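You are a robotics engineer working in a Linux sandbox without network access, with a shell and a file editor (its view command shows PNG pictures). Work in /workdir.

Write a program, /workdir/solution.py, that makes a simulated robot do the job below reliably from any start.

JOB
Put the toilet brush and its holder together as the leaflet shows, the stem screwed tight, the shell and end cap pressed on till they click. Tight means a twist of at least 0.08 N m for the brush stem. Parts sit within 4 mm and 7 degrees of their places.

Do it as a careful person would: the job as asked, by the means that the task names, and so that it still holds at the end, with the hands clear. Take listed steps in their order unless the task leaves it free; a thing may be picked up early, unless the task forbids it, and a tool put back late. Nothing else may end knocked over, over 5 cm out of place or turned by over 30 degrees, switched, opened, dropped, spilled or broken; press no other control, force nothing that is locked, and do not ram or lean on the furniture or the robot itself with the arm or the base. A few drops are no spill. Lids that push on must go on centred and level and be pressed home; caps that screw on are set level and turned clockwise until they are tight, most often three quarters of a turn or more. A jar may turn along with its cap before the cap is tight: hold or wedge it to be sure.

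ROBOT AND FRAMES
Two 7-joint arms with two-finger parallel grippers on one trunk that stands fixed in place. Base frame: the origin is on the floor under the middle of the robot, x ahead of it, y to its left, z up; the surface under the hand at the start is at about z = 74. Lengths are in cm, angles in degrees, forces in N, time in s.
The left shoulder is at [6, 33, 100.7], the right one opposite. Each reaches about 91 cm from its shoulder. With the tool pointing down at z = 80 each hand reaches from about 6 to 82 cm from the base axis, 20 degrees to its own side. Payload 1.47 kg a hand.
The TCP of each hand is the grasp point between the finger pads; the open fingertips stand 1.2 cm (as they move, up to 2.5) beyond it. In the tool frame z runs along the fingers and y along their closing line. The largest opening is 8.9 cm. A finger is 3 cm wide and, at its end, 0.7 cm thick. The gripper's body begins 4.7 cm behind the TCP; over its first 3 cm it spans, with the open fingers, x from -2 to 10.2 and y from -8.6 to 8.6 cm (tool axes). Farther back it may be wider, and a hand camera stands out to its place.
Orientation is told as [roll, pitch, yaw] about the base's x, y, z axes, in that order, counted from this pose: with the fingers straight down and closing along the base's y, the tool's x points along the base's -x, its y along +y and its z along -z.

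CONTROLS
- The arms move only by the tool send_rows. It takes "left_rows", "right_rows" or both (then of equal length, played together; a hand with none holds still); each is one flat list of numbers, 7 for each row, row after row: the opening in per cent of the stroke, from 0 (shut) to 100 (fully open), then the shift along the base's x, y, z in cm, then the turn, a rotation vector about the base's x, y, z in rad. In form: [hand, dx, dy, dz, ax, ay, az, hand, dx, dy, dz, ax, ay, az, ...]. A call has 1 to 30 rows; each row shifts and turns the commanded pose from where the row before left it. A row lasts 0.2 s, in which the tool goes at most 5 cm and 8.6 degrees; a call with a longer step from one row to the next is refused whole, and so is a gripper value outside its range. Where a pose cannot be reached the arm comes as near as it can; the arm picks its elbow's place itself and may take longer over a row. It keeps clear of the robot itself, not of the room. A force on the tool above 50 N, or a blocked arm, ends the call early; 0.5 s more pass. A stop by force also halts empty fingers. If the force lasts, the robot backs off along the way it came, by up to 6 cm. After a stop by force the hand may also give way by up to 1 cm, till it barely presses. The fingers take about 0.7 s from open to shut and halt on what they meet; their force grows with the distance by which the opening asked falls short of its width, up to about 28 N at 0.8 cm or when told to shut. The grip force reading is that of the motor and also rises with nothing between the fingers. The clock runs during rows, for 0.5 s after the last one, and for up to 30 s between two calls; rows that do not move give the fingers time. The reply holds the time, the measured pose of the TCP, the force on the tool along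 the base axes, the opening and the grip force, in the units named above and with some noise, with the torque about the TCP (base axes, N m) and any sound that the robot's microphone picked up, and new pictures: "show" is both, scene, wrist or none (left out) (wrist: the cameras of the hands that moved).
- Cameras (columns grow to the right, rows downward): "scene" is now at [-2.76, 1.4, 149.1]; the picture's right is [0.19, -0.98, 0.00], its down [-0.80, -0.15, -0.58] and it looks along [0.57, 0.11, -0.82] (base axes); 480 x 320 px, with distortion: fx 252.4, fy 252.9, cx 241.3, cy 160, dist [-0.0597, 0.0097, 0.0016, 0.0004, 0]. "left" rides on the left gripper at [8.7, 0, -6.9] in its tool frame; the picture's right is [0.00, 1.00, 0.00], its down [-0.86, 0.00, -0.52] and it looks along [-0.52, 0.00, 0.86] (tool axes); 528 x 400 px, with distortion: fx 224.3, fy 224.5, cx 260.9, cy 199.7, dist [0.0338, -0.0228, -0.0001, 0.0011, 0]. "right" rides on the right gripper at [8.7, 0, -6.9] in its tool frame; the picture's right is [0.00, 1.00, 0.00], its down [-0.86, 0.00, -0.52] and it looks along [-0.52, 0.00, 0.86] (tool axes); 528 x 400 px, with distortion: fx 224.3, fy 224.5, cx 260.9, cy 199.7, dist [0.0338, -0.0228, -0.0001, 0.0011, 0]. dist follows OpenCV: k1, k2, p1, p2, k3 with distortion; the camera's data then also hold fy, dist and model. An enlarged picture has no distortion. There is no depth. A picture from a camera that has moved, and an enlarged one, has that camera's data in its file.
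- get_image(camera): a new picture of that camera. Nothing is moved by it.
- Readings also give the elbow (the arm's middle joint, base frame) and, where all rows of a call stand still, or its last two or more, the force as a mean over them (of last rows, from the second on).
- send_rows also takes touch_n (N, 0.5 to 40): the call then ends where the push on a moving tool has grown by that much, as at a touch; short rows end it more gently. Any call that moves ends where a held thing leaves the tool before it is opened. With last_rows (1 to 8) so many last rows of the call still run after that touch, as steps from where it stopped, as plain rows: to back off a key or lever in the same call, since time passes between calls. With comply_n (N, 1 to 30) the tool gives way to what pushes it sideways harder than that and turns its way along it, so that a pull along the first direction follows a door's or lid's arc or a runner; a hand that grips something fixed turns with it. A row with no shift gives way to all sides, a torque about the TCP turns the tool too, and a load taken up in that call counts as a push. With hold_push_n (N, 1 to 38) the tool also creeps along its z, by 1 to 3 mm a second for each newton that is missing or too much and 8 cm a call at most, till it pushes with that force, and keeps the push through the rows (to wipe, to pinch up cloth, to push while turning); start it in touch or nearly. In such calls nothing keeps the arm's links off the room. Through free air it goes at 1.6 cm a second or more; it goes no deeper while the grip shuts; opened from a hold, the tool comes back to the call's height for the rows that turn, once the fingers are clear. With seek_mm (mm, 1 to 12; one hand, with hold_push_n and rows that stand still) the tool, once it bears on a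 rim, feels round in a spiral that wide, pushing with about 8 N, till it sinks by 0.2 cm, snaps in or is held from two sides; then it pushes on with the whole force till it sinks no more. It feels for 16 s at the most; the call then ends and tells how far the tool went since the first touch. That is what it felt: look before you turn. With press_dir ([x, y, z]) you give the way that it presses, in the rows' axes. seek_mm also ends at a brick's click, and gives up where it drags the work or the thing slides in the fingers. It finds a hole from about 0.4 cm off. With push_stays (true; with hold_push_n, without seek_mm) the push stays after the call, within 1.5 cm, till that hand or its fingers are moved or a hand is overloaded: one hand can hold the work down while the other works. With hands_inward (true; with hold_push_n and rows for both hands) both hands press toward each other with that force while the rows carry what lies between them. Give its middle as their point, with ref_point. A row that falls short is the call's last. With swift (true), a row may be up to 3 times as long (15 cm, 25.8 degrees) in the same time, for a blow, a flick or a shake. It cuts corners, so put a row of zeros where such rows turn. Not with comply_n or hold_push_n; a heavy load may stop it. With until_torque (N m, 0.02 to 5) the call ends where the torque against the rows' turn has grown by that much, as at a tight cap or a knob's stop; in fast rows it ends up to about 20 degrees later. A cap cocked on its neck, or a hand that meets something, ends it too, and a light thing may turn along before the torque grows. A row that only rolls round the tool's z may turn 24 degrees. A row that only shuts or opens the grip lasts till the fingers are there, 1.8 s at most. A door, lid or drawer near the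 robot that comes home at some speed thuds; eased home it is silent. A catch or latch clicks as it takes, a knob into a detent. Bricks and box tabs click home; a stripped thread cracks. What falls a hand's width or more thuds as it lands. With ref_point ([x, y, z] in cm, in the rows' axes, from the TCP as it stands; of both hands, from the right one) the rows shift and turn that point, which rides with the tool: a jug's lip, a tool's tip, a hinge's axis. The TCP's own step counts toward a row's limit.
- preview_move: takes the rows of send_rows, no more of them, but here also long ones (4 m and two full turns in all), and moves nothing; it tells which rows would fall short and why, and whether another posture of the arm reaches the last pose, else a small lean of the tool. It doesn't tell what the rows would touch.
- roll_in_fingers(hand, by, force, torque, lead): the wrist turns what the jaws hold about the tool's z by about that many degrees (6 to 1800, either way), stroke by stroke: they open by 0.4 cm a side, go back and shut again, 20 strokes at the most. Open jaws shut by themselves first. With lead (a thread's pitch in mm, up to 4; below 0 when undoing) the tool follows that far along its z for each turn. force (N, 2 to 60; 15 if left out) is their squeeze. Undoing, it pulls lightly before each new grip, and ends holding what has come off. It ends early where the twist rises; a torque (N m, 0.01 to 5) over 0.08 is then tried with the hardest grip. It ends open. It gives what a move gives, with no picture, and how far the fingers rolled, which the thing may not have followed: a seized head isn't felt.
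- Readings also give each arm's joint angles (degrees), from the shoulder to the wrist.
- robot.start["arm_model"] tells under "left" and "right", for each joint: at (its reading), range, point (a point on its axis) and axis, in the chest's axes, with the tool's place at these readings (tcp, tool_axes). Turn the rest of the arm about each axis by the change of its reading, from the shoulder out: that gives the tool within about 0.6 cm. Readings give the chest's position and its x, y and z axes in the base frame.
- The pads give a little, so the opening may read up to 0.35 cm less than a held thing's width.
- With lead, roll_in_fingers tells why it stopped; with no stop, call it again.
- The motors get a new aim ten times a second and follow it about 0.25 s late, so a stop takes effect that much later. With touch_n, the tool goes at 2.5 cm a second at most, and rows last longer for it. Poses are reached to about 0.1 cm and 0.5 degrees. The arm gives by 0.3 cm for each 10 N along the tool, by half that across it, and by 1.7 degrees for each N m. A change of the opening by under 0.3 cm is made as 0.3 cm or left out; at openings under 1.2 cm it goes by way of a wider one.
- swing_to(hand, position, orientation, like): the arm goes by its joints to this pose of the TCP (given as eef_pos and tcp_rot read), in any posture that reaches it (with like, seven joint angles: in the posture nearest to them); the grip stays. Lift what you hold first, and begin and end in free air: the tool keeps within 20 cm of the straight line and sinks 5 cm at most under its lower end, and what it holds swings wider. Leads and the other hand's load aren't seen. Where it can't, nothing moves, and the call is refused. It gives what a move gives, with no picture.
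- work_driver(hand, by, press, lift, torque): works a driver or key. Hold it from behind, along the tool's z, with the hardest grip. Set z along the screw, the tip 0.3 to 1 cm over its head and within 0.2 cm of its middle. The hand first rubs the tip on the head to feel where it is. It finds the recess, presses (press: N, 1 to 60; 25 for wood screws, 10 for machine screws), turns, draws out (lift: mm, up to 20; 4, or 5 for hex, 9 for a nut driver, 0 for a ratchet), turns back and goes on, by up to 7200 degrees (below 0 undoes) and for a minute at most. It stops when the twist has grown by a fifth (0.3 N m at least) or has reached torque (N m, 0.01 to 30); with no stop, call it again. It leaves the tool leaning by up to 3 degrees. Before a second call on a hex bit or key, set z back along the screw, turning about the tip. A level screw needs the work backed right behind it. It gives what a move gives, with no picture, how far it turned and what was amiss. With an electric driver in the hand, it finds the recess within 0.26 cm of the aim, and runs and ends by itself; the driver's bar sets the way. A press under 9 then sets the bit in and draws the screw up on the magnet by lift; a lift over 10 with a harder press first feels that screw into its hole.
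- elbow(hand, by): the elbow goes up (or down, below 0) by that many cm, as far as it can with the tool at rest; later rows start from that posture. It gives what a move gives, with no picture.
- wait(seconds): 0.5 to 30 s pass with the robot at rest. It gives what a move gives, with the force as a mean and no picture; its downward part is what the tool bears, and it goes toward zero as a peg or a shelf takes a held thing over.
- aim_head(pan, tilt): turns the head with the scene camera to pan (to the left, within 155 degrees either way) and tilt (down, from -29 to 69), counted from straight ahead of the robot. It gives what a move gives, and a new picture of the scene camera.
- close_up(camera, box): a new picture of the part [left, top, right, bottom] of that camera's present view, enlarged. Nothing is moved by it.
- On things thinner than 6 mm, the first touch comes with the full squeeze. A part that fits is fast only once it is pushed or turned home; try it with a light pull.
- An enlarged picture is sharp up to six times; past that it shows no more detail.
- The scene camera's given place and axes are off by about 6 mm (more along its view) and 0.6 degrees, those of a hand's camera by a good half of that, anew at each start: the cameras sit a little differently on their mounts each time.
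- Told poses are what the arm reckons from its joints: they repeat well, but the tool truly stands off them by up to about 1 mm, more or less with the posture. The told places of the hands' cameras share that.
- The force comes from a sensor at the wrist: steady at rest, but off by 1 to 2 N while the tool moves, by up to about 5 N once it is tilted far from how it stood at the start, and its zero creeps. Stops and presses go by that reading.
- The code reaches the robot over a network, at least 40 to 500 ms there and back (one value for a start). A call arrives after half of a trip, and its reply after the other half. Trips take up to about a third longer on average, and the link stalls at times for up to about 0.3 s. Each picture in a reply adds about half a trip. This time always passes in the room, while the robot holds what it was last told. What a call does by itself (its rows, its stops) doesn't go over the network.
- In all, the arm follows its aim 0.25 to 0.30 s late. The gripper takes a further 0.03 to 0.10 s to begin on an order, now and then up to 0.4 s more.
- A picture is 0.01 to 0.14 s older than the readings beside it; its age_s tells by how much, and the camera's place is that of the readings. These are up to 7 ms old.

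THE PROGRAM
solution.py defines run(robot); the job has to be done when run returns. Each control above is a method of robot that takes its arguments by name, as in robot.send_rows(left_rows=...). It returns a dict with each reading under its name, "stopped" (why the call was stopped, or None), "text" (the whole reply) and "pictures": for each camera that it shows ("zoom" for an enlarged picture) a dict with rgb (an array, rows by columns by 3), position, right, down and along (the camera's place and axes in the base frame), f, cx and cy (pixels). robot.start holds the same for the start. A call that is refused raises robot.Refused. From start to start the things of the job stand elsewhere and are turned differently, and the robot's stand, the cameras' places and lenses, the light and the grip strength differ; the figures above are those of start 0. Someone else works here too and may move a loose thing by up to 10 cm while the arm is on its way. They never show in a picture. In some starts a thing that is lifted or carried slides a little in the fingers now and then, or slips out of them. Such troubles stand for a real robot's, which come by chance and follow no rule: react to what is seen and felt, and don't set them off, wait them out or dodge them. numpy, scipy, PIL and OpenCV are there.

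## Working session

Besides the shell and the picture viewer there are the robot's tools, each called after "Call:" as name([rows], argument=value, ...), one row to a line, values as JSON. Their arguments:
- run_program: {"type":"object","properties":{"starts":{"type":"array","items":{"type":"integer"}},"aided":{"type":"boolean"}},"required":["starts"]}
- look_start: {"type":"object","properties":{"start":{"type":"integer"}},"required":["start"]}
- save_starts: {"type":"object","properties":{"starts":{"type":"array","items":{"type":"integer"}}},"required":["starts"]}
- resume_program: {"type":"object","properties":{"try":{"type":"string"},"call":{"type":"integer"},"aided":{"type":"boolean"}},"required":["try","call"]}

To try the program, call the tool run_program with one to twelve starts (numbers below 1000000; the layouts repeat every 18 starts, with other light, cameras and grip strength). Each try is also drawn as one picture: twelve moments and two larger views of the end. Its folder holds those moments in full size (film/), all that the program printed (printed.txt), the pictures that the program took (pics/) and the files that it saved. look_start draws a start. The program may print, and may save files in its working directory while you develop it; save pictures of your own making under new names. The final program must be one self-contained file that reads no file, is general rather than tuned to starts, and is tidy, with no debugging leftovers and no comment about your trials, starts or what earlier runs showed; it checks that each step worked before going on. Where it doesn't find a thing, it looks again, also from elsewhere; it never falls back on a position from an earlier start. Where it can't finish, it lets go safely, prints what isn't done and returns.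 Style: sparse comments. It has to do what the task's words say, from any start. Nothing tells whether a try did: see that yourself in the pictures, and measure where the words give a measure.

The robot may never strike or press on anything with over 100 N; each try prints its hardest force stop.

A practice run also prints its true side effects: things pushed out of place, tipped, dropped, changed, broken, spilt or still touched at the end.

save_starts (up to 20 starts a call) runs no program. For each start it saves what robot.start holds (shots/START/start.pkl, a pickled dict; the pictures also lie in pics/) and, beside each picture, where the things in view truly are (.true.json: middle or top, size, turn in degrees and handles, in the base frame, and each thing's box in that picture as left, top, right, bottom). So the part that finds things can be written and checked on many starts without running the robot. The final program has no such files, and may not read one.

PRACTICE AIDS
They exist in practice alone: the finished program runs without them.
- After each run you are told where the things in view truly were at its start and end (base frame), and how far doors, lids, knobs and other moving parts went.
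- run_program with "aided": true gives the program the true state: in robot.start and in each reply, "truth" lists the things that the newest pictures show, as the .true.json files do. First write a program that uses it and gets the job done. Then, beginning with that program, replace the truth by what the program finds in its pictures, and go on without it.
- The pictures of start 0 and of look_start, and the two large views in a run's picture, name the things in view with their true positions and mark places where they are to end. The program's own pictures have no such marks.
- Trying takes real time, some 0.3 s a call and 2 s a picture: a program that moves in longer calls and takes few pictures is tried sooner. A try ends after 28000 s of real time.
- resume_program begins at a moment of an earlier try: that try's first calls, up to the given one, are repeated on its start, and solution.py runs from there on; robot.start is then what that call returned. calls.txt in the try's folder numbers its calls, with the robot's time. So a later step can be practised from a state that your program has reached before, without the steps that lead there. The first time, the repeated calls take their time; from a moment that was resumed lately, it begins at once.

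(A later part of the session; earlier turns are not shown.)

```bash
cd /workdir && wc -l src/*.py && cat src/j_job.py
```

```text
  109 src/a_geo.py
  257 src/b_arm.py
   51 src/bb_grasp.py
   81 src/c_shape.py
  214 src/d_parts.py
  196 src/e_view.py
   87 src/f_find.py
  233 src/g_scene.py
  131 src/h_move.py
  169 src/i_plan.py
  351 src/j_job.py
 1879 total


# ---------------------------------------------------------------- the job

class Job:
    ORDER = 'shell', 'cup', 'head', 'guard', 'stem', 'grip', 'cap'
    ATTEMPTS = 12
    TWIST = 0.11
    # Where a hand's camera stands, the way that it faces and how far it looks down.
    OUTLOOKS = {'left': [((46, 6, 117), 90, 65), ((48, 38, 125), 180, 98), ((48, 60, 117), -90, 70)],
                'right': [((44, 14, 117), -90, 68), ((48, -10, 125), 180, 98), ((48, -34, 117), 90, 65)]}
    PARKS = {'left': ((30, 70, 116), -68, 35), 'right': ((34, -46, 114), 72, 35)}

    def __init__(self, robot):
        self.link = Link(robot)
        self.arms = [Arm(self.link, side) for side in ('left', 'right')]
        self.scene = Scene(self.link, self.arms)
        for arm in self.arms:
            arm.parked = self.outlook(arm, *self.PARKS[arm.side])[1]

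    def travel(self, arm, goal, posture):
        Room(self.scene, arm).travel(goal, posture)

    def outlook(self, arm, position, azimuth, dip):
        eye = shift(position) @ turn(Z, azimuth) @ turn(Y, dip) @ frame(Y, Z, X, (0, 0, 0))
        tool = eye @ inv(self.scene.cameras[arm].mount)
        return tool, arm.chain.reach([tool])[0][0]

    def look_from(self, arm, outlook):
        goal, posture = self.outlook(arm, *outlook)
        if distance(arm.tool, goal) > 1:
            self.travel(arm, goal, posture)
        if not arm.load:
            arm.open()

    def park(self, *arms):
        for arm in arms or self.arms:
            self.look_from(arm, self.PARKS[arm.side])

    def survey(self):
        """Pairs of views of the table, taken side by side from above by each free hand."""
        pairs = []
        for arm in self.arms:
            for outlook in [] if arm.load else self.OUTLOOKS[arm.side]:
                with contextlib.suppress(Setback):
                    self.look_from(arm, outlook)
                    first = self.scene.picture(arm)
                    arm.slide(arm.tool @ shift(4.5 * Y))
                    pairs.append((first, self.scene.picture(arm)))
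            self.park(arm)
        return pairs

    def locate(self, part):
        """Makes sure where a loose part is: where it was, in the holder, or anywhere on the table."""
        scene = self.scene
        self.locate_holder()
        scene.review(part)
        if part.pose is not None and not part.missed and scene.inspect(part):
            return
        if scene.search_holder(part) or scene.search(part, scene.overview()) and scene.inspect(part):
            return
        views = [first for first, _ in self.survey()] + scene.overview([None])
        if not scene.search(part, views, ((12, 92), (-70, 85))):
            raise Setback('it is nowhere to be seen')
        scene.inspect(part)

    def locate_holder(self):
        scene = self.scene
        base = scene.mounted[:2][-1]
        before = base.pose
        self.park()
        if before is not None and base not in scene.measure(scene.mounted, scene.look(base.skin[:200])):
            return
        if not (scene.search(base, scene.overview()) or scene.search(base, [first for first, _ in self.survey()])):
            raise Setback('the holder is nowhere to be seen')
        for thing in scene.mounted:
            if thing is not base:
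                thing.pose = base.pose @ inv(before) @ thing.pose

    def confirm(self, part, arm):
        """Looks at the part once more, from the hand that has come up to it."""
        expected = part.pose
        if not self.scene.inspect(part, arm):
            part.misses.append(part.middle)
            raise Setback('it is not where it was seen')
        if distance(expected, part.pose) > 2 or angle(expected, part.pose) > 25:
            raise Setback('it is not as it was')

    def take(self, part, choice):
        arm, grasp = choice.arm, choice.grasp
        arm.open(grasp.opening)
        self.travel(arm, part.pose @ choice.turn @ grasp.approach[0], choice.posture)
        self.confirm(part, arm)
        place = part.pose @ choice.turn
        arm.slide(place @ grasp.approach[0])
        try:
            if arm.feel(place @ grasp.approach[-1]) > 0.5:
                raise Setback('something is in the way of the fingers')
            if grasp.raising:
                arm.follow(place @ grasp.raising)
            arm.shut_on(part, grasp)
        except Setback:
            arm.slide(place @ grasp.approach[-1], 1)
            arm.slide(place @ grasp.approach[0])
            raise
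        return arm

    def nudge(self, part):
        arm, width, start, way, posture = Plan(self.scene, part).nudging()
        arm.open(width)
        self.travel(arm, shift(Plan.STANDOFF * Z) @ start, posture)
        self.confirm(part, arm)
        if arm.feel(start) < 0.5:
            arm.feel(shift(way) @ start)
            part.pose = arm.tool @ inv(start) @ part.pose
        arm.slide(shift(Plan.STANDOFF * Z - unit(way)) @ arm.tool)

    def pick_up(self, part):
        if not (choice := Plan(self.scene, part).pick()):
            self.nudge(part)
            raise Setback('it had to be pushed to a freer spot')
        arm = self.take(part, choice)
        arm.slide(shift(4 * Z) @ arm.tool, 1.4)
        return arm

    def let_go(self, arm):
        arm.open(arm.grasp.width + 2)
        arm.slide(arm.tool @ shift(-5 * Z))

    def set_down(self, arm):
        with contextlib.suppress(Setback):
            self.park(self.scene.partner(arm))
            self.travel(arm, *Plan(self.scene, arm.load).lowering(arm))
        if arm.load:
            arm.feel(shift((TABLE - arm.tool[2, 3]) * Z) @ arm.tool, 4)
            self.let_go(arm)

    def hand_over(self, giver, meeting):
        part = giver.load
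        self.travel(giver, meeting.place @ giver.grasp.tool, meeting.posture)
        try:
            taker = self.take(part, meeting.taking)
        finally:
            giver.update_hold()
        self.let_go(giver)
        self.park(giver)
        return taker

    def bring(self, arm, part):
        """Carries the part over the holder, by way of the other hand if need be; gives the arm that has it."""
        for _ in range(3):
            self.park(self.scene.partner(arm))
            plan = Plan(self.scene, part)
            if choice := plan.seating(arm, arm.grasp):
                self.travel(arm, self.scene.entry(part, plan.HOVER) @ choice.turn @ arm.grasp.tool, choice.posture)
                return arm
            if not (meeting := plan.passing(arm, arm.grasp, 1) or plan.passing(arm, arm.grasp, 2)):
                break
            arm = self.hand_over(arm, meeting)
        raise Setback('no hand can bring it to its place')

    def look_at_joint(self, part, arm=None):
        """Measures the part and the top of the holder in the same pictures."""
        scene, summit = self.scene, self.scene.summit
        rim = summit.skin[summit.skin[:, 2] > summit.top[2] - 5]
        missing = scene.measure([part, *scene.mounted], scene.look(np.r_[part.skin[:100], rim[:100]]), arm)
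        if part in missing:
            raise Setback('it does not show where it should')
        return summit not in missing

    def align(self, arm, part):
        for _ in range(4):
            if not self.look_at_joint(part, arm):
                self.locate_holder()
                raise Setback('the holder is not where it was')
            arm.update_hold()
            aim = self.scene.entry(part, 0.7)
            close = norm((aim - part.pose)[:2, 3]) < 0.3 and angle(aim, part.pose) < 2.5
            arm.slide(aim @ inv(arm.hold), 1)
            if close:
                return

    def insert(self, arm, part):
        scene = self.scene
        self.align(arm, part)
        above, home = arm.tool, scene.seat(part) @ inv(arm.hold)
        arm.feel(shift(-0.15 * Z) @ home, 5)
        for width in (3, 5):
            if scene.rise(part) > part.catch:
                arm.push(10, arm.tool, seek_mm=width)
        if not scene.is_in_place(part, part.catch, 0.8):
            arm.slide(shift(2 * Z) @ above)
            raise Setback('it did not go in')
        if scene.rise(part) > 1:
            arm.slide(shift((0.1 - scene.rise(part)) * Z) @ arm.tool, 0.4)
        if part.push:
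            self.bear_down(arm, part, (0.8 * part.push, part.push))
        if not isinstance(part, Stem):
            self.let_go(arm)
            part.pose = scene.seat(part)

    def bear_down(self, arm, part, forces):
        """Pushes with each of the forces in turn, or till the part clicks, and eases off."""
        line = arm.tool
        for force in forces:
            if self.has_clicked(part) or arm.push(force, line):
                break
        arm.push(2, line)

    def press(self, part, forces):
        """Presses on the part's top with an empty hand."""
        choice = Plan(self.scene, part).pressing()
        arm, above = choice.arm, shift(Plan.STANDOFF * Z) @ choice.turn @ choice.grasp.tool
        self.park(self.scene.partner(arm))
        arm.open()
        self.travel(arm, part.pose @ above, choice.posture)
        self.look_at_joint(part, arm)
        above = shift(part.top) @ turn(Z, heading(part.pose)) @ shift(-part.shape.box[1] * Z) @ above
        arm.open(choice.grasp.width)
        arm.slide(above)
        if arm.feel(shift(-(Plan.STANDOFF + 0.5) * Z) @ above) < 1.2:
            self.bear_down(arm, part, forces)
        arm.open(min(choice.grasp.width + 2, STROKE))
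        arm.slide(above)

    def has_clicked(self, part):
        return part.clicks and 'snap' in self.link.sounds

    def click(self, part):
        for _ in range(2):
            if not self.has_clicked(part):
                self.press(part, (15, 25, 32, 38, 38))
        if not self.has_clicked(part):
            if isinstance(part, Shell):  # it only clicks the right way up
                part.pose, part.certainty = part.reversed, 1
            raise Setback('it did not click')
        part.pose = self.scene.seat(part)

    def take_by_top(self, arm, stem):
        """Gives an arm that holds the standing stem along its tool's z."""
        if arm and abs(apply(inv(arm.tool), stem.top)[0]) < 0.35 and lean(arm.tool @ DOWN) < 2:
            return arm
        if arm:
            self.let_go(arm)
        choice = Plan(self.scene, stem).pick()
        if not (choice and choice.grasp.seats):
            raise Setback('no hand can turn it')
        return self.take(stem, choice)

    def screw(self, arm, stem):
        """Screws the stem tight, with an eye on the guard: a jolt can throw that out of its seat."""
        scene, guard = self.scene, self.scene.things['guard']
        arm.load = None
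        for _ in range(6):
            tight = 'torque asked' in arm.act('roll_in_fingers', hand=arm.side, by=480, lead=1, torque=self.TWIST)
            if tight or not scene.still_sits(guard):
                break
        self.let_go(arm)
        self.locate_holder()
        stem.pose = scene.seat(stem)
        if not scene.still_sits(guard):
            self.mount(guard)
        if not tight:
            raise Setback('it is not tight yet')

    def straighten(self, part):
        """Turns a part that lies askew on its seat till it goes in."""
        arm = self.take(part, Plan(self.scene, part).turning())
        above = pose(self.scene.seat(part)[:3, :3], part.pose[:3, 3] + 0.15 * Z)
        arm.follow(between(part.pose, above) @ inv(arm.hold))
        arm.feel(shift(-self.scene.rise(part) * Z) @ arm.tool, 3)
        self.let_go(arm)

    def settle(self, part):
        """Makes sure that the part sits in its place, and presses on it where it stands proud."""
        scene = self.scene
        for force in (part.push + 8, 36, None):
            self.park()
            if not scene.search_holder(part):
                raise Setback('it does not show in the holder')
            if scene.is_in_place(part, 0.22):
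                part.pose = scene.seat(part) if part.concealed else part.pose
                return
            if not (force and scene.is_in_place(part, max(part.catch, 1))):
                raise Setback('it does not sit in its place')
            self.press(part, (force, force))

    def attempt(self, part):
        scene, arm = self.scene, self.scene.bearer
        if not (arm or self.has_clicked(part)):
            self.locate(part)
            if not scene.is_in_place(part, part.catch):
                if isinstance(part, Guard) and distance(part.pose, scene.seat(part)) < 2:
                    self.straighten(part)
                else:
                    arm = self.pick_up(part)
        if arm:
            arm = self.bring(arm, part)
            self.insert(arm, part)
        if isinstance(part, Stem):
            self.screw(self.take_by_top(arm, part), part)
        if part.clicks:
            self.click(part)
        else:
            self.settle(part)

    def mount(self, part):
        scene, failures_in_hand = self.scene, 0
        self.link.sounds, part.freedom = '', LOOSE
        scene.mounted = [thing for thing in scene.mounted if thing is not part]
        for _ in range(self.ATTEMPTS):
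            try:
                if failures_in_hand > 2:
                    self.set_down(scene.bearer)
                self.attempt(part)
            except Setback as setback:
                print(f'{part.name}: {setback}')
                failures_in_hand = failures_in_hand + 1 if scene.bearer else 0
            else:
                part.freedom = MOUNTED
                scene.mounted.append(part)
                return
        raise Setback(f'the {part.name} could not be put in its place')

    def withdraw(self):
        for arm in self.arms:
            with contextlib.suppress(Setback):
                if arm.load:
                    self.set_down(arm)
                self.park(arm)

    def assemble(self):
        """Does the job and gives the names of the parts that are not in their places."""
        scene = self.scene
        parts = [scene.things[name] for name in self.ORDER]
        try:
            scene.take_stock(self.survey())
            for part in parts:
                self.mount(part)
            self.locate_holder()
        except (Setback, ValueError) as trouble:
            print(f'Stopped: {trouble}.')
        self.withdraw()
        return [part.name for part in parts if not scene.still_sits(part)]


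def run(robot):
    if undone := Job(robot).assemble():
        print(f'Not done. These are not in their places: {", ".join(undone)}.')
    else:
        print('The brush and its holder are put together.')
```

```bash
cd /workdir && cat src/h_move.py src/d_parts.py
```

```text
# ---------------------------------------------------------------- planning

Exit = collections.namedtuple('Exit', 'cost tool posture')


class Room:
    """What one arm has to keep clear of: as things stand or, when planning ahead, with the other arm parked."""

    def __init__(self, scene, arm, ignore=None, ahead=False):
        self.arm, self.chain, self.floor = arm, arm.chain, scene.floor
        partner = scene.partner(arm)
        posture = (partner.parked if ahead else partner.joints)[None]
        self.balls, self.pillar = partner.chain.balls(posture), partner.chain.points[0, :2]
        hand = apply(partner.chain.forward(posture)[0][0], box_points(hand_boxes(partner.opening), 1))
        points = [scene.clutter, hand]
        for thing in scene.found:
            if thing not in (ignore, arm.load):
                points.append(thing.skin[thing.shape.skin[:, 2] > 0.9] if isinstance(thing, Board) else thing.skin)
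        self.points = np.concatenate(points)
        self.tree = cKDTree(self.points)

    def floor_gap(self, points):
        return (points[..., 2] - self.floor(points)).min(1)

    def link_gap(self, q):
        balls = self.chain.balls(q)
        gap = np.minimum(self.tree.query(balls, distance_upper_bound=12)[0], balls[..., 2] - TABLE) - Chain.RADII
        gap = np.minimum(gap, norm(balls[..., :2] - self.pillar, axis=2) - SHOULDER)
        return np.min([gap.min(1), ball_gap(balls, self.balls), balls[:, -4:, 0].min(1) - TRUNK], 0)

    def rate(self, ways, boxes):
        """For each run of tool poses, a cost that is infinite where it can't be done, and the posture to begin in."""
        ways = np.array(ways)
        costs, postures = np.zeros(len(ways)), np.zeros((len(ways), 7))
        corners = box_points(boxes, 2.5)
        bulk = boxes + (boxes[:, 0, 2] < -3)[:, None, None] * [[-0.4], [0.4]]
        for tools in ways.transpose(1, 0, 2, 3):
            costs[(self.floor_gap(sweep(tools, corners)) < 0.12) | (self.chain.stretch(tools) > 2.2)] = np.inf
            live = np.isfinite(costs)
            gap = box_distance(bulk, tools[live], self.points)
            costs[live] = np.maximum(costs[live], np.where(gap > 0.08, np.maximum(0, 1.5 - gap), np.inf))
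        live = np.flatnonzero(np.isfinite(costs))
        if len(live):
            q, strain = self.chain.reach(ways[live, -1])
            for tools in ways[live].transpose(1, 0, 2, 3)[::-1]:
                q, cost = self.chain.solve(tools, q, 10)
                gap = self.link_gap(q)
                strain = np.maximum(strain, np.where((gap > 0.3) & (cost < 2.2), cost + np.maximum(0, 2 - gap), np.inf))
            costs[live], postures[live] = costs[live] + strain, q
        return costs, postures

    def gaps(self, tools, q):
        """How far the arm, as it is now with its load, stays from everything at each of the poses."""
        boxes = hand_boxes(self.arm.opening)
        gaps = [box_distance(boxes, tools, self.points), self.floor_gap(sweep(tools, box_points(boxes, 5))),
                self.link_gap(q) + 1]
        if self.arm.load:
            load = sweep(tools @ self.arm.hold, self.arm.load.shape.skin[:150])
            gaps += [self.tree.query(load, distance_upper_bound=4)[0].min(1) - 0.4, self.floor_gap(load)]
        return np.min(gaps, 0)

    def exits(self, tool, posture, risk):
        """Poses straight up or back from this one, each with its posture and the cost of going there."""
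        inward = unit((self.chain.points[0] - tool[:3, 3]) * [1, 1, 0])
        yield Exit(0, tool, posture)
        for way in Z, unit(Z + inward), -tool[:3, 2]:
            cost, q = 0, posture[None]
            for length in range(2, 32, 2):
                T = shift(length * way) @ tool
                q, strain = self.chain.solve([T], q, 4)
                cost += 0.005 + risk(T[None], q)
                if cost + strain[0] == np.inf:
                    break
                if length % 6 == 0:
                    yield Exit(cost, T, q[0])

    def crossing(self, out, back, lift):
        """Postures between two exits, with the shoulder lifted on the way; if it can be, a load is not swung wide."""
        t = np.linspace(0, 1, 4 + int(12 * max(np.abs(back.posture - out.posture).max(), 3 * lift)))[:, None]
        q = (1 - t) * out.posture + t * back.posture - lift * np.sin(np.pi * t) * np.eye(7)[1]
        if self.arm.load:
            tools = self.chain.forward(q)[0]
            track = sweep(tools @ self.arm.hold, self.arm.load.shape.middle[None])[:, 0, :2 if lift else 3]
            tools[:, :track.shape[1], 3] += (1 - t) * track[0] + t * track[-1] - track
            straight, strain = self.chain.solve(tools, q, 4)
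            if np.isfinite(strain).all() and np.abs(np.diff(straight, axis=0)).max() < 0.16:
                return straight
        return q

    def route(self, goal, posture):
        """The safest way to the goal: straight out, across by the joints, and straight in."""
        ends, postures = np.array([self.arm.tool, goal]), np.array([self.arm.joints, posture])
        margins = np.minimum(self.gaps(ends, postures), 2)[:, None]

        def risk(tools, q):
            gaps, away = self.gaps(tools, q), distance(ends[:, None], tools)
            if (gaps < np.minimum((margins - 0.4 + 0.05 * away).min(0), 0.3)).any():
                return np.inf
            return (np.maximum(0, np.minimum((margins + 0.15 * away).min(0), 3.5) - gaps) ** 2).sum()

        best, least = None, np.inf
        options = itertools.product(*[self.exits(T, q, risk) for T, q in zip(ends, postures)], (0, 0.3, 0.6))
        for cost, out, back, lift in sorted(((out.cost + back.cost + 0.1 * lift, out, back, lift)
                                             for out, back, lift in options), key=lambda option: option[0]):
            if 2 * cost + 0.05 > least:
                break
            q = self.crossing(out, back, lift)
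            cost += risk(self.chain.forward(q)[0], q)
            if cost < least:
                best, least = (out.tool, q, back.tool), cost
        return best

    def go(self, route, goal):
        if not route:
            raise Setback('there is no free way for the arm')
        arm, (out, postures, back) = self.arm, route
        tools = np.array([*self.chain.forward(postures[:-1])[0], back])
        stopped = arm.slide(out, 3)
        for leg in np.array_split(np.arange(len(tools)), 1 + len(tools) // (6 if arm.load else 11)):
            stopped = stopped or arm.swing(tools[leg[-1]], postures[leg[-1]])
        if stopped or arm.slide(goal) or distance(arm.tool, goal) > 0.8 or angle(arm.tool, goal) > 3:
            raise Setback('the arm did not get where it should')

    def travel(self, goal, posture):
        """Takes the arm to the goal, by way of its parking place where there is no direct route."""
        if not (route := self.route(goal, posture)):
            parked = self.chain.forward(self.arm.parked[None])[0][0]
            self.go(self.route(parked, self.arm.parked), parked)
        self.go(route or self.route(goal, posture), goal)

# Mean and spread of log brightness, green over red and blue over green, each against the table's.
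METAL = (-0.1, -0.04, -0.04), (0.65, 0.055, 0.06)
DARK = (-0.6, 0, -0.02), (0.27, 0.08, 0.08)
TEAL = (-0.7, 0.65, -0.04), (0.6, 0.3, 0.12)
WHITE = (0.35, -0.07, -0.08), (0.28, 0.06, 0.06)
CREAM = (0.2, -0.1, -0.11), (0.4, 0.06, 0.06)

UPRIGHT, INVERTED, FLAT, ON_EDGE = np.eye(4), turn(X, 180), turn(X, 90), turn(Y, 90)
# How far a fit may shift a thing along x, y and z, and turn it about them.
LOOSE, LEVEL, MOUNTED = (2, 2, 1, 0.2, 0.2, 0.3), (2, 2, 0.05, 0.002, 0.002, 0.3), (1, 1, 0.1, 0.01, 0.01, 0.1)
TILTS = 0, 20, 45, 70, 90


class Thing:
    """Something on the table; its pose is None till it has been found. Clarity is the share of its edges that show.

    Its origin is where a hand first got hold of it; its misses are where a hand came for it in vain.
    """

    name = ''
    lofts = ()
    spacing = 0.2
    period = 180
    rests = (UPRIGHT,)
    reversible = False
    tint = METAL
    clarity = 0.7
    freedom = LEVEL

    def __init__(self):
        self.shape = Shape(*self.lofts, spacing=self.spacing)
        self.pose = self.origin = None
        self.misses = []

    @property
    def middle(self):
        return apply(self.pose, self.shape.middle)

    @property
    def top(self):
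        return apply(self.pose, self.shape.box[1] * Z)

    @property
    def skin(self):
        return apply(self.pose, self.shape.skin)

    @property
    def missed(self):
        return sum(norm(miss - self.middle) < 3 for miss in self.misses)

    @property
    def reversed(self):
        return self.pose @ turn(Y, 180, self.shape.middle)

    def is_new_at(self, spots):
        """Whether it is known not to have been at the spots in the first pictures."""
        if self.origin is None:
            return np.zeros(spots.shape[:-1], bool)
        return norm(spots - self.origin, axis=-1) > self.shape.radius

    def covers(self, points, margin=0.2):
        return (np.abs(apply(inv(self.pose), points)) < self.shape.box[1] + margin)[..., :2].all(-1)

    def overlap(self, other):
        return (other.shape.tree.query(apply(inv(other.pose), self.skin[:100]))[0] < 0.4).mean()

    def may_hide(self, eye, other):
        ray = other.middle - eye
        t = np.clip((self.middle - eye) @ ray / (ray @ ray), 0, 1)
        return norm(eye + t * ray - self.middle) < self.shape.radius + t * other.shape.radius


class Leaflet(Thing):
    name = 'leaflet'
    lofts = [square((0, 0, 0), (21, 9.65, 0)) + list(square((21, 0.2, 26.4), (0, 0, 26.4)) + 5.3 * Y)]
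    spacing = 0.6
    rests, period = (turn(Z, -135),), 90  # it faces the reader
    tint = CREAM


class Board(Thing):
    name = 'board'
    clarity = 0.75
    lofts = [square((0, 0, 0), (10, 15, 0), (10, 15, 0.8), (0, 0, 0.8))]
    spacing = 0.3


class Rack(Board):
    name = 'rack'
    lofts = Board.lofts + [
        np.add(round_((1.3, 0.8), (1.3, 3.3), (0.95, 3.3), (0.95, 0.8), count=24), (5.5, 10, 0)),
        np.add(square((3, 1.3, 0.8), (3, 1.3, 3.2), (2.7, 1, 3.2), (2.7, 1, 0.8)), (-4, 10, 0)),
        np.add(round_((0, 0.8), (0.58, 0.8), (0.58, 3.2), (0, 3.2), count=16), (5, -1, 0)),
        np.add(round_((0, 0.8), (0.55, 0.8), (0.55, 1.3), (0, 1.3), count=16), (-4, -6, 0))]
    period = 360


class Foot(Thing):
    name = 'foot'
    tint = DARK
    freedom = MOUNTED
    lofts = [round_((0, 0.8), (0, 0)) + oval((1.4, 0), (1.4, 0.8), (0.8, 1.8), (0.3, 1.8), (0.06, 1.5), (0.06, 0.8))]


class Part(Thing):
    """A thing whose place is on its mate's axis, at a level above the mate's bottom.

    It has entered once it is within catch of that level, and goes home under a push of so many newtons.
    Of a concealed part little shows there, but it only goes down where its mate lines it up.
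    """

    freedom = LOOSE
    grasps = presses = ()
    mate, level, catch, push = '', 0, 0.35, 0
    clicks = concealed = False

    def __init__(self):
        super().__init__()
        self.turns = np.array([turn(Z, yaw) for yaw in np.arange(0, 360, self.period or 22.5)])
        self.grasps = [grasp for grasp in sorted(self.grasps, key=lambda grasp: grasp.cost)
                       if grasp.raising or box_distance(grasp.boxes(0.2), grasp.approach, self.shape.skin).min() > 0.05]
        self.certainty = 0


class Shell(Part):
    name = 'shell'
    clarity = 0.65
    lofts = [oval((-0.1, 0), (0, 0.3), (0, 10.5), (-0.2, 10.5), (-0.3, 10.2), (-0.3, 0))]
    rests = FLAT, ON_EDGE, UPRIGHT
    reversible = True
    grasps = (hooks(shift(10.5 * Z), 10.5, 0.3, True) + hooks(DOWN, 10.5, 0.3, False)
              + pinches(8.8, 5.8, (0, 20, 45), seats=True) + pinches(2.5, 5.8, (90, 135, 180)))
    mate, level = 'foot', 0.8
    presses = [Grasp(shift(5.8 * Z) @ DOWN, STROKE, 0, False)]  # with the palm: its rim is too thin for the fingertips
    clicks = True


class Cup(Part):
    name = 'cup'
    tint = TEAL
    lofts = [oval((-0.6, 0), (-0.4, 0.5), (-0.4, 8.5), (0, 8.5), (0, 9.7), (-0.5, 9.7), (-0.7, 9.4), (-0.7, 0.4))
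             + round_((0, 0.4), (0, 0))]
    rests = UPRIGHT, turn(X, 87), turn(Y, 87), INVERTED
    reversible = True
    grasps = (hooks(shift(9.7 * Z), 9.7, 0.7, False) + pinches(9.35, 5.8, (0, 20, 45), seats=True)
              + pinches(2.5, 5, (90, 135, 180)))
    mate, level = 'shell', 2
    presses = presses(9.7, 4.5)


class Head(Part):
    name = 'head'
    clarity = 0.5
    tint = DARK
    lofts = [[ring(a, b, z, 4) for a, b, z in ((0, 0, 0), (2.3, 0.3, 0), (2.48, 0.45, 0.3), (2.48, 0.45, 7.1))]
             + round_((0.7, 9), (0.7, 12.8), (0.28, 12.8), (0.28, 13.75), (0.2, 13.9), (0, 13.9))]
    rests = UPRIGHT, FLAT
    grasps = pinches(11.4, 1.4, TILTS, (0, 45, 90, 135), seats=True)
    mate, level = 'cup', 0.4
    presses = presses(13.9, 0)
    concealed = True


class Guard(Part):
    name = 'guard'
    clarity = 0.78
    tint = WHITE
    lofts = [oval((-1, 0), (-0.8, 0.25), (-0.8, 0.65), (0, 0.65), (0, 1.05))
             + round_((1.5, 1.05), (1.5, 2.35), (0.82, 2.35), (0.82, 0.25), (1, 0))]
    rests = UPRIGHT, INVERTED
    grasps = pinches(1.95, 3, (0, 20, 45), (0, 45, 90, 135), seats=True) + pinches(0.6, 5.8, (135, 160, 180))
    mate, level = 'cup', 9.05
    presses = presses(2.35, 1.9, (0, 90))


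class Stem(Part):
    name = 'stem'
    clarity = 0.6
    lofts = [round_((0, 0), (0.79, 0), (0.79, 6.7), (1.1, 6.7), (1.1, 7), (0.6, 7), (0.6, 16.25), (0.45, 16.5),
                    (0, 16.5), count=32)]
    period = 0
    rests = UPRIGHT, FLAT
    reversible = True
    grasps = (pinches(15.2, 1.2, (0,), seats=True) + pinches(9.3, 1.2, (70, 90, 110))
              + pinches(4.6, 1.58, (45, 70, 90, 110, 135), cost=0.2))
    mate, level, catch = 'head', 12.8, 0.7
    presses = presses(16.5, 0)


class Grip(Part):
    name = 'grip'
    tint = TEAL
    lofts = [round_((0.78, 0), (1.18, 0), (1.18, 8.5), (0.78, 8.5), (0.64, 8.35), (0.64, 0.15), count=32)]
    period = 0
    rests = UPRIGHT, FLAT
    grasps = pinches(6.8, 2.36, TILTS, seats=True) + pinches(1.7, 2.36, (90, 135, 180))
    mate, level, catch, push = 'stem', 7, 9.3, 22
    presses = presses(8.5, 1.45)


class Cap(Part):
    name = 'cap'
    tint = WHITE
    lofts = [round_((0.72, 0), (1.25, 0), (1.25, 1.5), (0.8, 2), (0, 2), (0, 1.5), (0.61, 1.5), (0.61, 0.12), count=32)]
    spacing = 0.1
    period = 0
    rests = UPRIGHT, INVERTED, FLAT
    reversible = True
    grasps = (pinches(1.05, 2.5, TILTS, seats=True) + pinches(1.65, 2.5, (0,), seats=True, cost=1)
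              + pinches(0.1, 2.5, (180,)))
    mate, level, catch, push = 'stem', 15.5, 0.6, 20
    presses = presses(2, 0)
    clicks = True
```

```bash
cd /workdir && cat src/g_scene.py src/i_plan.py
```

```text
DOUBTFUL, FAIR, LIKELY, CERTAIN = 0.52, 0.65, 0.8, 0.92


class Scene:
    """What the cameras have told of the things on the table."""

    def __init__(self, link, arms):
        self.link, self.arms = link, arms
        self.cameras = {arm: Camera(arm.side, link.readings['pictures'][arm.side], arm) for arm in arms}
        self.cameras[None] = Camera('scene', link('aim_head', pan=15, tilt=52)['pictures']['scene'])
        self.things = {kind.name: kind() for kind in
                       (Rack, Foot, Cup, Guard, Board, Leaflet, Grip, Cap, Head, Shell, Stem)}
        self.mounted = [self.things['foot']]
        self.clutter = np.zeros((0, 3))
        self.first_views = []

    @property
    def found(self):
        return [thing for thing in self.things.values() if thing.pose is not None]

    @property
    def figures(self):
        return [Figure(arm) for arm in self.arms]

    @property
    def bearer(self):
        return next((arm for arm in self.arms if arm.load), None)

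    @property
    def centre(self):
        """The middle of the work area, well in from the table's edge."""
        return np.mean([thing.pose[:3, 3] for thing in self.found if isinstance(thing, (Board, Foot))], 0)

    def partner(self, arm):
        return self.arms[arm is self.arms[0]]

    def floor(self, points):
        """The height of the table or the board under the points."""
        heights = np.full(points.shape[:-1], TABLE)
        for board in self.found:
            if isinstance(board, Board):
                heights[board.covers(points)] = TABLE + 0.8
        return heights

    def picture(self, arm):
        camera = self.cameras[arm]
        return View(camera, self.link('get_image', camera=camera.name)['pictures'][camera.name], self.figures)

    def look(self, points, arms=None):
        """Enlarged pictures of the points from each camera that has them in sight."""
        views, figures = [], self.figures
        for camera in map(self.cameras.get, arms or self.cameras):
            sight = Sight(camera, figures)
            pixels = sight.project(points[sight.shows(points)])
            if len(pixels) < 0.2 * len(points):
                continue
            low, high = pixels.min(0), pixels.max(0)
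            span = high - low + 2.5 * sight.scale(points.mean(0))
            half = np.clip((span / camera.size).max(), 1 / 6, 0.99) * camera.size / 2
            centre = np.clip((low + high) / 2, half, camera.size - half)
            reply = self.link('close_up', camera=camera.name, box=np.r_[centre - half, centre + half].tolist())
            views.append(View(camera, reply['pictures']['zoom'], figures))
        return views

    def overview(self, arms=None):
        strips = [lattice(np.linspace(20, 76, 8), np.linspace(y - 22, y + 22, 8), (TABLE, TABLE + 8))
                  for y in (-20, 13, 46)]
        return [view for strip in strips for view in self.look(strip, arms)]

    def take_stock(self, pairs):
        """Finds the things, the errors of the cameras and the clutter from pairs of views taken side by side."""
        views = self.first_views = [first for first, _ in pairs] + self.overview([None])
        every = views + [second for _, second in pairs]
        table = lattice(np.arange(30, 60), np.arange(0, 30), [TABLE])
        for camera in self.cameras.values():
            tints = [sample(view.tint, view.project(table))[view.shows(table)]
                     for view in views if view.camera is camera]
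            camera.table_tint = np.median(np.concatenate(tints), 0)
        things = list(self.things.values())
        for group, trusted in (things[:5], views[:len(pairs)]), (things[5:], views):
            for thing in group:
                self.search(thing, trusted)
            exact = [thing for thing in self.found if not isinstance(thing, Leaflet)]
            fit(exact, every, self.found, (1, 0.6, 0.3, 0.15, 0.05), 120, calibrate=True)
        self.map_clutter(pairs, every)

    def map_clutter(self, pairs, views):
        """Keeps the raised points that belong to no known thing and that two pairs of views agree on."""
        clouds = [stereo_points(*pair) for pair in pairs]
        clouds = [thinned(cloud[cloud[:, 2] > TABLE + 2.5], 0.5) for cloud in clouds]
        points = thinned(np.concatenate(clouds), 0.8)
        known = cKDTree(np.concatenate([thing.skin for thing in self.found]))
        points = points[known.query(points, distance_upper_bound=4)[0] > 3]
        points = points[sum(view.is_blank(points) for view in views) < 2]
        points = points[sum(cKDTree(cloud).query_ball_point(points, 2, return_length=True) > 3 for cloud in clouds) > 1]
        points = points[cKDTree(points).query_ball_point(points, 3, return_length=True) > 18]
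        columns = np.concatenate([points - drop * Z for drop in range(30)])
        self.clutter = thinned(columns[columns[:, 2] > TABLE], 1)

    def search(self, thing, views, area=((15, 88), (-45, 70))):
        """Looks for the thing all over the area, in each way that it may rest; tells whether it showed."""
        others = [other for other in self.found if other is not thing
                  and not (thing in self.mounted and other in self.mounted)]
        spots = lattice(*[np.arange(low, high, thing.shape.step) for low, high in area], [TABLE])
        for other in others:
            if Leaflet in (type(thing), type(other)) or isinstance(other, Board) and isinstance(thing, Board):
                spots = spots[~other.covers(spots, 0.8 * thing.shape.box[1, :2].min())]
        rests = [UPRIGHT] if thing in self.mounted else thing.rests
        if isinstance(thing, Part):
            spots[:, 2] = self.floor(spots) if thing.freedom is LOOSE else thing.pose[2, 3]
        best, thing.pose, thing.certainty = DOUBTFUL, thing.pose if thing in self.mounted else None, 0
        for poses in (12 * [guesses(thing, rest, views, spots, self.first_views) for rest in rests])[:12]:
            if best < LIKELY:
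                best = self.try_poses(thing, itertools.islice(poses, 4), views, others, best)
        return best > DOUBTFUL

    def try_poses(self, thing, poses, views, others, best, expected=False):
        """Fits the thing from each pose, keeps the result with the most evidence above best and gives that."""
        chosen, others = thing.pose, [other for other in others if other is not thing]
        for thing.pose in poses:
            fit([thing], views, others, (thing.shape.step, 0.4, 0.2, 0.1, 0.04), 100)
            score = evidence(thing, views, others, expected) - (0 if expected else self.doubt(thing))
            if score > best and not any(other.tint is thing.tint and thing.overlap(other) > 0.3 for other in others):
                best, chosen = score, thing.pose
            if best > CERTAIN:
                break
        thing.pose = chosen
        return best

    def doubt(self, thing):
        """What speaks against the thing's pose: a hand has missed it there, or the place looked like it all along."""
        likeness = evidence(thing, self.first_views, ()) if thing.is_new_at(thing.middle) else 0
        return 0.15 * thing.missed + 0.6 * max(likeness - 0.2, 0)

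    def measure(self, things, views, arm=None):
        """Fits the things, as that arm's camera has them; tells which of them the views do not bear out."""
        before = [thing.pose for thing in things]
        fit(things, views, self.found, anchor=arm)
        if self.bearer and self.bearer.load in things:
            self.search_hand(self.bearer, views)
            fit(things, views, self.found, (0.15, 0.08, 0.03), anchor=arm)
        missing = []
        for thing, earlier in zip(things, before):
            if evidence(thing, views, self.found, expected=True) < FAIR:
                thing.pose = earlier
                missing.append(thing)
                if thing in self.mounted[1:]:
                    thing.pose = self.seat(thing)
        return missing

    def inspect(self, part, arm=None):
        """Looks closely at a loose part, and at which way round it is; tells whether it is there."""
        views = self.look(part.skin[:200])
        missing = self.measure([part], views, arm)
        if missing and part.reversible and not part.certainty:
            part.pose = part.reversed
            missing = self.measure([part], views, arm)
        if missing:
            return False
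        if part.reversible and not self.is_in_place(part, 1.5, 1):
            ways = [part.pose]
            part.certainty += self.credit(part, views)
            part.pose = part.reversed
            fit([part], views, self.found, anchor=arm)
            part.certainty -= self.credit(part, views)
            part.pose, part.certainty = [*ways, part.pose][int(part.certainty < 0)], abs(part.certainty)
        return True

    def credit(self, part, views):
        """The evidence for a part's pose, less where that has it floating over the table or sunk into it."""
        gap = abs((part.skin[:, 2] - self.floor(part.skin)).min())
        return evidence(part, views, self.found, expected=True) - 0.4 * np.clip(gap - 0.3, 0, 0.5)

    def search_hand(self, arm, views):
        """Tries where the arm's load may have slid or swung to between the pads; the less it shows, the farther."""
        score, axis = evidence(arm.load, views, self.found, expected=True), arm.hold[:3, 2]
        slips = lattice(0.8 * np.arange(-9, 10), (-0.9, 0, 0.9), range(-48, 49, 12))
        count = 0 if score > CERTAIN else 12 if score > FAIR else 150
        slips = slips[np.argsort(np.abs(slips) @ (0.5, 1, 0.08))[:count]]
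        poses = [arm.tool @ turn(Y, swing) @ shift(along * axis + aside * np.cross(Y, axis)) @ arm.hold
                 for along, aside, swing in slips]
        self.try_poses(arm.load, poses, views, self.found, score + 0.03, expected=True)

    def search_holder(self, part):
        """Tells whether the part is in its place or on the way there."""
        seat = self.seat(part)
        askew = [seat @ shift(0.7 * Z) @ turn(Z, yaw) for yaw in range(20, part.period, 20) if not part.concealed]
        places = [seat, *between(seat, self.entry(part, 0), 0.8), *askew]
        views = self.look(sweep(np.array(places), part.shape.skin[:50]).reshape(-1, 3))
        if self.try_poses(part, places, views, self.found, FAIR, expected=True) > FAIR:
            return part not in self.measure([part, *self.mounted], views)
        part.pose = None
        return False

    def still_sits(self, part):
        if part not in self.mounted:
            return False
        shows = part not in self.measure(self.mounted, self.look(part.skin[:200]))
        return (shows or part.concealed) and self.is_in_place(part, 0.4, 0.4)

    def review(self, current):
        """Looks again for those other loose parts that are not where they were."""
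        if loose := {part: part.pose for part in self.found if part.freedom is LOOSE and part is not current}:
            for part in self.measure(list(loose), self.look(np.concatenate([part.skin[:40] for part in loose]))):
                if not self.inspect(part) and not self.search(part, self.overview()):
                    part.pose = loose[part]

    def seat(self, part):
        """The part's place in the holder, turned as near to the part as its symmetry allows."""
        mate = self.things[part.mate].pose
        twist = 0 if part.pose is None else heading(part.pose) - heading(mate)
        if part.period:
            twist = part.period * round(twist / part.period)
        return shift(apply(mate, part.level * Z)) @ turn(Z, heading(mate) + twist)

    @property
    def summit(self):
        """The mounted thing that reaches highest: the next part has to pass its top."""
        return max(self.mounted, key=lambda thing: thing.top[2])

    def entry(self, part, height):
        return pose(self.seat(part)[:3, :3], self.summit.top + height * Z)

    def rise(self, part):
        return part.pose[2, 3] - self.seat(part)[2, 3]

    def is_in_place(self, part, rise, aside=0.33):
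        seat = self.seat(part)
        aside, skew = (0.9, 25) if part.concealed else (aside, 6.5)
        lined_up = norm((part.pose - seat)[:2, 3]) < aside and angle(seat, part.pose) < skew
        return lined_up and -0.3 < self.rise(part) < rise


Choice = collections.namedtuple('Choice', 'cost arm grasp turn posture')
Nudge = collections.namedtuple('Nudge', 'arm width start way posture')
Meeting = collections.namedtuple('Meeting', 'place posture taking')


class Plan:
    """Chooses the hands and grasps that bring one part to its place."""

    HOVER, STANDOFF = 2.5, 7

    def __init__(self, scene, part):
        self.scene, self.part = scene, part
        self.rooms = {arm: Room(scene, arm, part, ahead=True) for arm in scene.arms}
        self.seating = functools.cache(self.seating)

    def choose(self, arm, grasp, way, slack=-0.3):
        """The best of the part's symmetric turns for the tool poses that way() gives, or None."""
        costs, postures = self.rooms[arm].rate([way(T) for T in self.part.turns], grasp.boxes(slack))
        best = costs.argmin()
        return Choice(costs[best], arm, grasp, self.part.turns[best], postures[best]) if costs[best] < np.inf else None

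    def picking(self, arm, grasp):
        def way(T):
            tools = self.part.pose @ T @ (grasp.approach + grasp.raising[-1:])
            return [*tools, shift(4 * Z) @ tools[-1]]

        if grasp.raising and abs(self.part.pose[2, 1]) < 0.9:
            return None
        return self.choose(arm, grasp, way)

    def seating(self, arm, grasp):
        seat, entry = self.scene.seat(self.part), self.scene.entry(self.part, self.HOVER)
        return grasp.seats and self.choose(arm, grasp, lambda T: [
            entry @ T @ grasp.tool, seat @ T @ grasp.tool, seat @ T @ grasp.tool @ shift(-4.5 * Z)])

    def pressing(self):
        above = shift(self.STANDOFF * Z) @ self.part.pose
        choices = [self.choose(arm, press, lambda T: [above, shift(Z) @ self.part.pose] @ T @ press.tool, 1)
                   for arm, press in itertools.product(self.scene.arms, self.part.presses)]
        if not any(choices):
            raise Setback('no hand can press on it')
        return min(filter(None, choices), key=lambda choice: choice.cost + 0.02 * distance(choice.arm.tool, above))

    def turning(self):
        """The best way to turn the part from where it lies into its seat."""
        places = np.array([self.part.pose, self.scene.seat(self.part)])[:, None]
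        choices = [self.choose(arm, grasp, lambda T: np.concatenate(places @ T @ grasp.approach))
                   for arm, grasp in itertools.product(self.scene.arms, self.part.grasps) if grasp.seats]
        if not any(choices):
            raise Setback('no hand can turn it')
        return min(filter(None, choices), key=lambda choice: choice.cost + 0.5 * choice.grasp.cost)

    def lowering(self, arm):
        """A tool pose and posture that have the held part just over a free, level spot."""
        room, shape = self.rooms[arm], self.part.shape
        spots = self.scene.centre + lattice(range(-10, 18, 4), range(-44, 44, 4), [4])
        spots = spots[np.ptp(room.floor(spots[:, None] + round_((shape.radius, 0))), axis=1) == 0]
        clear = np.minimum(room.tree.query(spots)[0], shape.radius + 4)
        spots = spots[np.argsort(0.05 * np.abs(spots[:, 1] - arm.chain.points[0, 1] / 2) - clear)[:24:3]]
        for rest, spot, yaw in itertools.product((UPRIGHT, FLAT, INVERTED), spots, range(0, 360, 90)):
            place = shift(spot - apply(rest, shape.skin - shape.middle)[:, 2].min() * Z)
            place = place @ turn(Z, yaw) @ rest @ shift(-shape.middle)
            choice = self.choose(arm, arm.grasp, lambda T: [place, shift(-4 * Z) @ place] @ T @ arm.grasp.tool)
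            if choice and choice.cost < 1.2:
                return place @ choice.turn @ arm.grasp.tool, choice.posture
        raise Setback('there is no free spot for it')

    def pick(self):
        """The best way to take the part up: if it can be, in a grasp that also seats it."""
        best, least, others = None, np.inf, []
        for grasp, arm in itertools.product(self.part.grasps, self.scene.arms):
            if grasp.cost < least and (picking := self.picking(arm, grasp)):
                others.append(picking)
                seating = self.seating(arm, grasp)
                if seating and (cost := grasp.cost + picking.cost + 0.5 * seating.cost) < least:
                    best, least = picking, cost
        if best:
            return best
        others.sort(key=lambda choice: choice.cost + choice.grasp.cost)
        for passes, choice in itertools.product((1, 2), others[:12]):
            if self.passing(choice.arm, choice.grasp, passes):
                return choice
        return None

    def courses(self):
        """The directions and lengths over which the part could slide to freer or nearer ground, the best first."""
        room, skin, options = self.rooms[self.scene.arms[0]], self.part.skin[:200], []
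        for yaw, length in itertools.product(range(0, 360, 30), (3, 6, 10, 15)):
            course = turn(Z, yaw + np.degrees(np.arctan2(*self.part.pose[1::-1, 2])))
            track = skin + np.linspace(0, length, 8)[:, None, None] * course[:3, 0]
            gaps, floors = room.tree.query(track)[0].min(1), room.floor(track).max(1)
            x, y, _ = (track.mean(1) - self.scene.centre).T
            merit = np.minimum(gaps, 7) - np.hypot(0.25 * x, 0.1 * y) + np.minimum(x + 10, 0)
            if gaps.min() > min(gaps[0] - 0.3, 1) and floors.max() <= floors[0] and merit[-1] > merit[0] - 0.5:
                options.append((merit[0] - merit[-1], length, course))
        return [option[1:] for option in sorted(options, key=lambda option: option[0])]

    def nudges(self):
        """Ways to push the part along those courses with the fingertips."""
        skin, middle, width = self.part.skin, self.part.middle, 4 * (self.part.shape.box[1, 1] > 2)
        wrists = np.array([turn(axis, tilt) @ turn(Z, roll) @ DOWN @ shift(-tip(width) * Z)
                           for axis, tilt in ((X, 0), (X, 35), (X, -35), (Y, 35), (Y, -35))
                           for roll in range(0, 360, 180 if width else 90)])
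        fingers = sweep(wrists, box_points(hand_boxes(width)[:4], 1))
        for (length, course), (arm, room) in itertools.product(self.courses(), self.rooms.items()):
            way, (along, aside) = course[:3, 0], ((skin - middle) @ course[:3, :2]).T
            rear = middle + (along[np.abs(aside) < 2 + 2 * width].min() - 0.6) * way
            rear[2] = max(rear[2] - 1, room.floor(rear[None])[0] + 0.3)
            front = np.where(fingers[..., 2] < np.ptp(skin[:, 2]) - 0.5, fingers[..., 0], 0).max(1)
            starts = course @ wrists
            starts[:, :3, 3] += rear - np.outer(front, way) - np.outer(fingers[..., 2].min(1), Z)
            moves = [shift(self.STANDOFF * Z), UPRIGHT, shift(length / 2 * way), shift(length * way)]
            costs, postures = room.rate(moves @ starts[:, None], hand_boxes(width))
            best = (costs + 3 * starts[:, 2, 2]).argmin()
            if costs[best] < np.inf:
                yield Nudge(arm, width, starts[best], length * way, postures[best])

    def nudging(self):
        """The first push after which a hand could take the part, or else the first."""
        part, origin, nudges = self.part, self.part.pose, list(itertools.islice(self.nudges(), 16))
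        if not nudges:
            raise Setback('no hand can get at it')
        for nudge in nudges:
            part.pose = shift(nudge.way) @ origin
            frees = any(self.picking(arm, grasp) for arm in self.rooms for grasp in part.grasps)
            part.pose = origin
            if frees:
                return nudge
        return nudges[0]

    def passing(self, giver, held, passes):
        """The first of so many meetings of the hands, after which the part can be seated."""
        taker = self.scene.partner(giver)
        hand = apply(held.tool, box_points(held.boxes(), 0.8))
        for grasp in self.part.grasps:
            if grasp.raising or grasp.seats != (passes == 1):
                continue
            gaps = box_distance(grasp.boxes(), (self.part.turns[:, None] @ grasp.approach).reshape(-1, 4, 4), hand)
            gaps = gaps.reshape(len(self.part.turns), -1).min(1)
            if gaps.max() > 0.12 and (self.seating(taker, grasp) or passes > 1 and self.passing(taker, grasp, 1)):
                if meeting := self.meeting(giver, held, grasp, self.part.turns[gaps > 0.7 * min(gaps.max(), 2)]):
                    return meeting
        return None

    def meeting(self, giver, held, grasp, turns):
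        """Where the hands can meet, each from its own side and as low over the table as there is room."""
        taker = self.scene.partner(giver)
        across = unit(taker.chain.points[0] - giver.chain.points[0])
        options = []
        for T, roll in itertools.product(turns, range(0, 360, 45)):
            facing = Rotation.align_vectors([across], [(held.tool - T @ grasp.tool)[:3, 2]])[0]
            place = turn(Y, roll) @ pose(facing.as_matrix()) @ shift(-self.part.shape.middle)
            if (place @ held.tool)[:3, 2] @ (X - Z) > -0.1:
                options.append((place, T))
        places, turns = np.array(options).transpose(1, 0, 2, 3)
        leaving, leeway = [held.tool, held.tool @ shift(-6 * Z)], [[-1.5], [1.5]]
        for height, (x, y) in itertools.product((14, 22, 30, 40), ((2, -6), (-2, -2), (6, -10), (-6, -8), (-6, 4))):
            there = shift((self.scene.centre[0] + x, y, TABLE + height)) @ places
            giving, q = self.rooms[giver].rate(there[:, None] @ leaving, held.boxes() + leeway)
            taking, p = self.rooms[taker].rate((there @ turns)[:, None] @ grasp.approach, grasp.boxes() + leeway)
            costs = giving + taking
            costs[ball_gap(giver.chain.balls(q), taker.chain.balls(p)) < 6] = np.inf
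            costs[self.rooms[giver].tree.query(sweep(there, self.part.shape.skin[:60]))[0].min(1) < 4] = np.inf
            best = costs.argmin()
            if costs[best] < 1.6 + height / 20:
                return Meeting(there[best], q[best], Choice(costs[best], taker, grasp, turns[best], p[best]))
        return None
```

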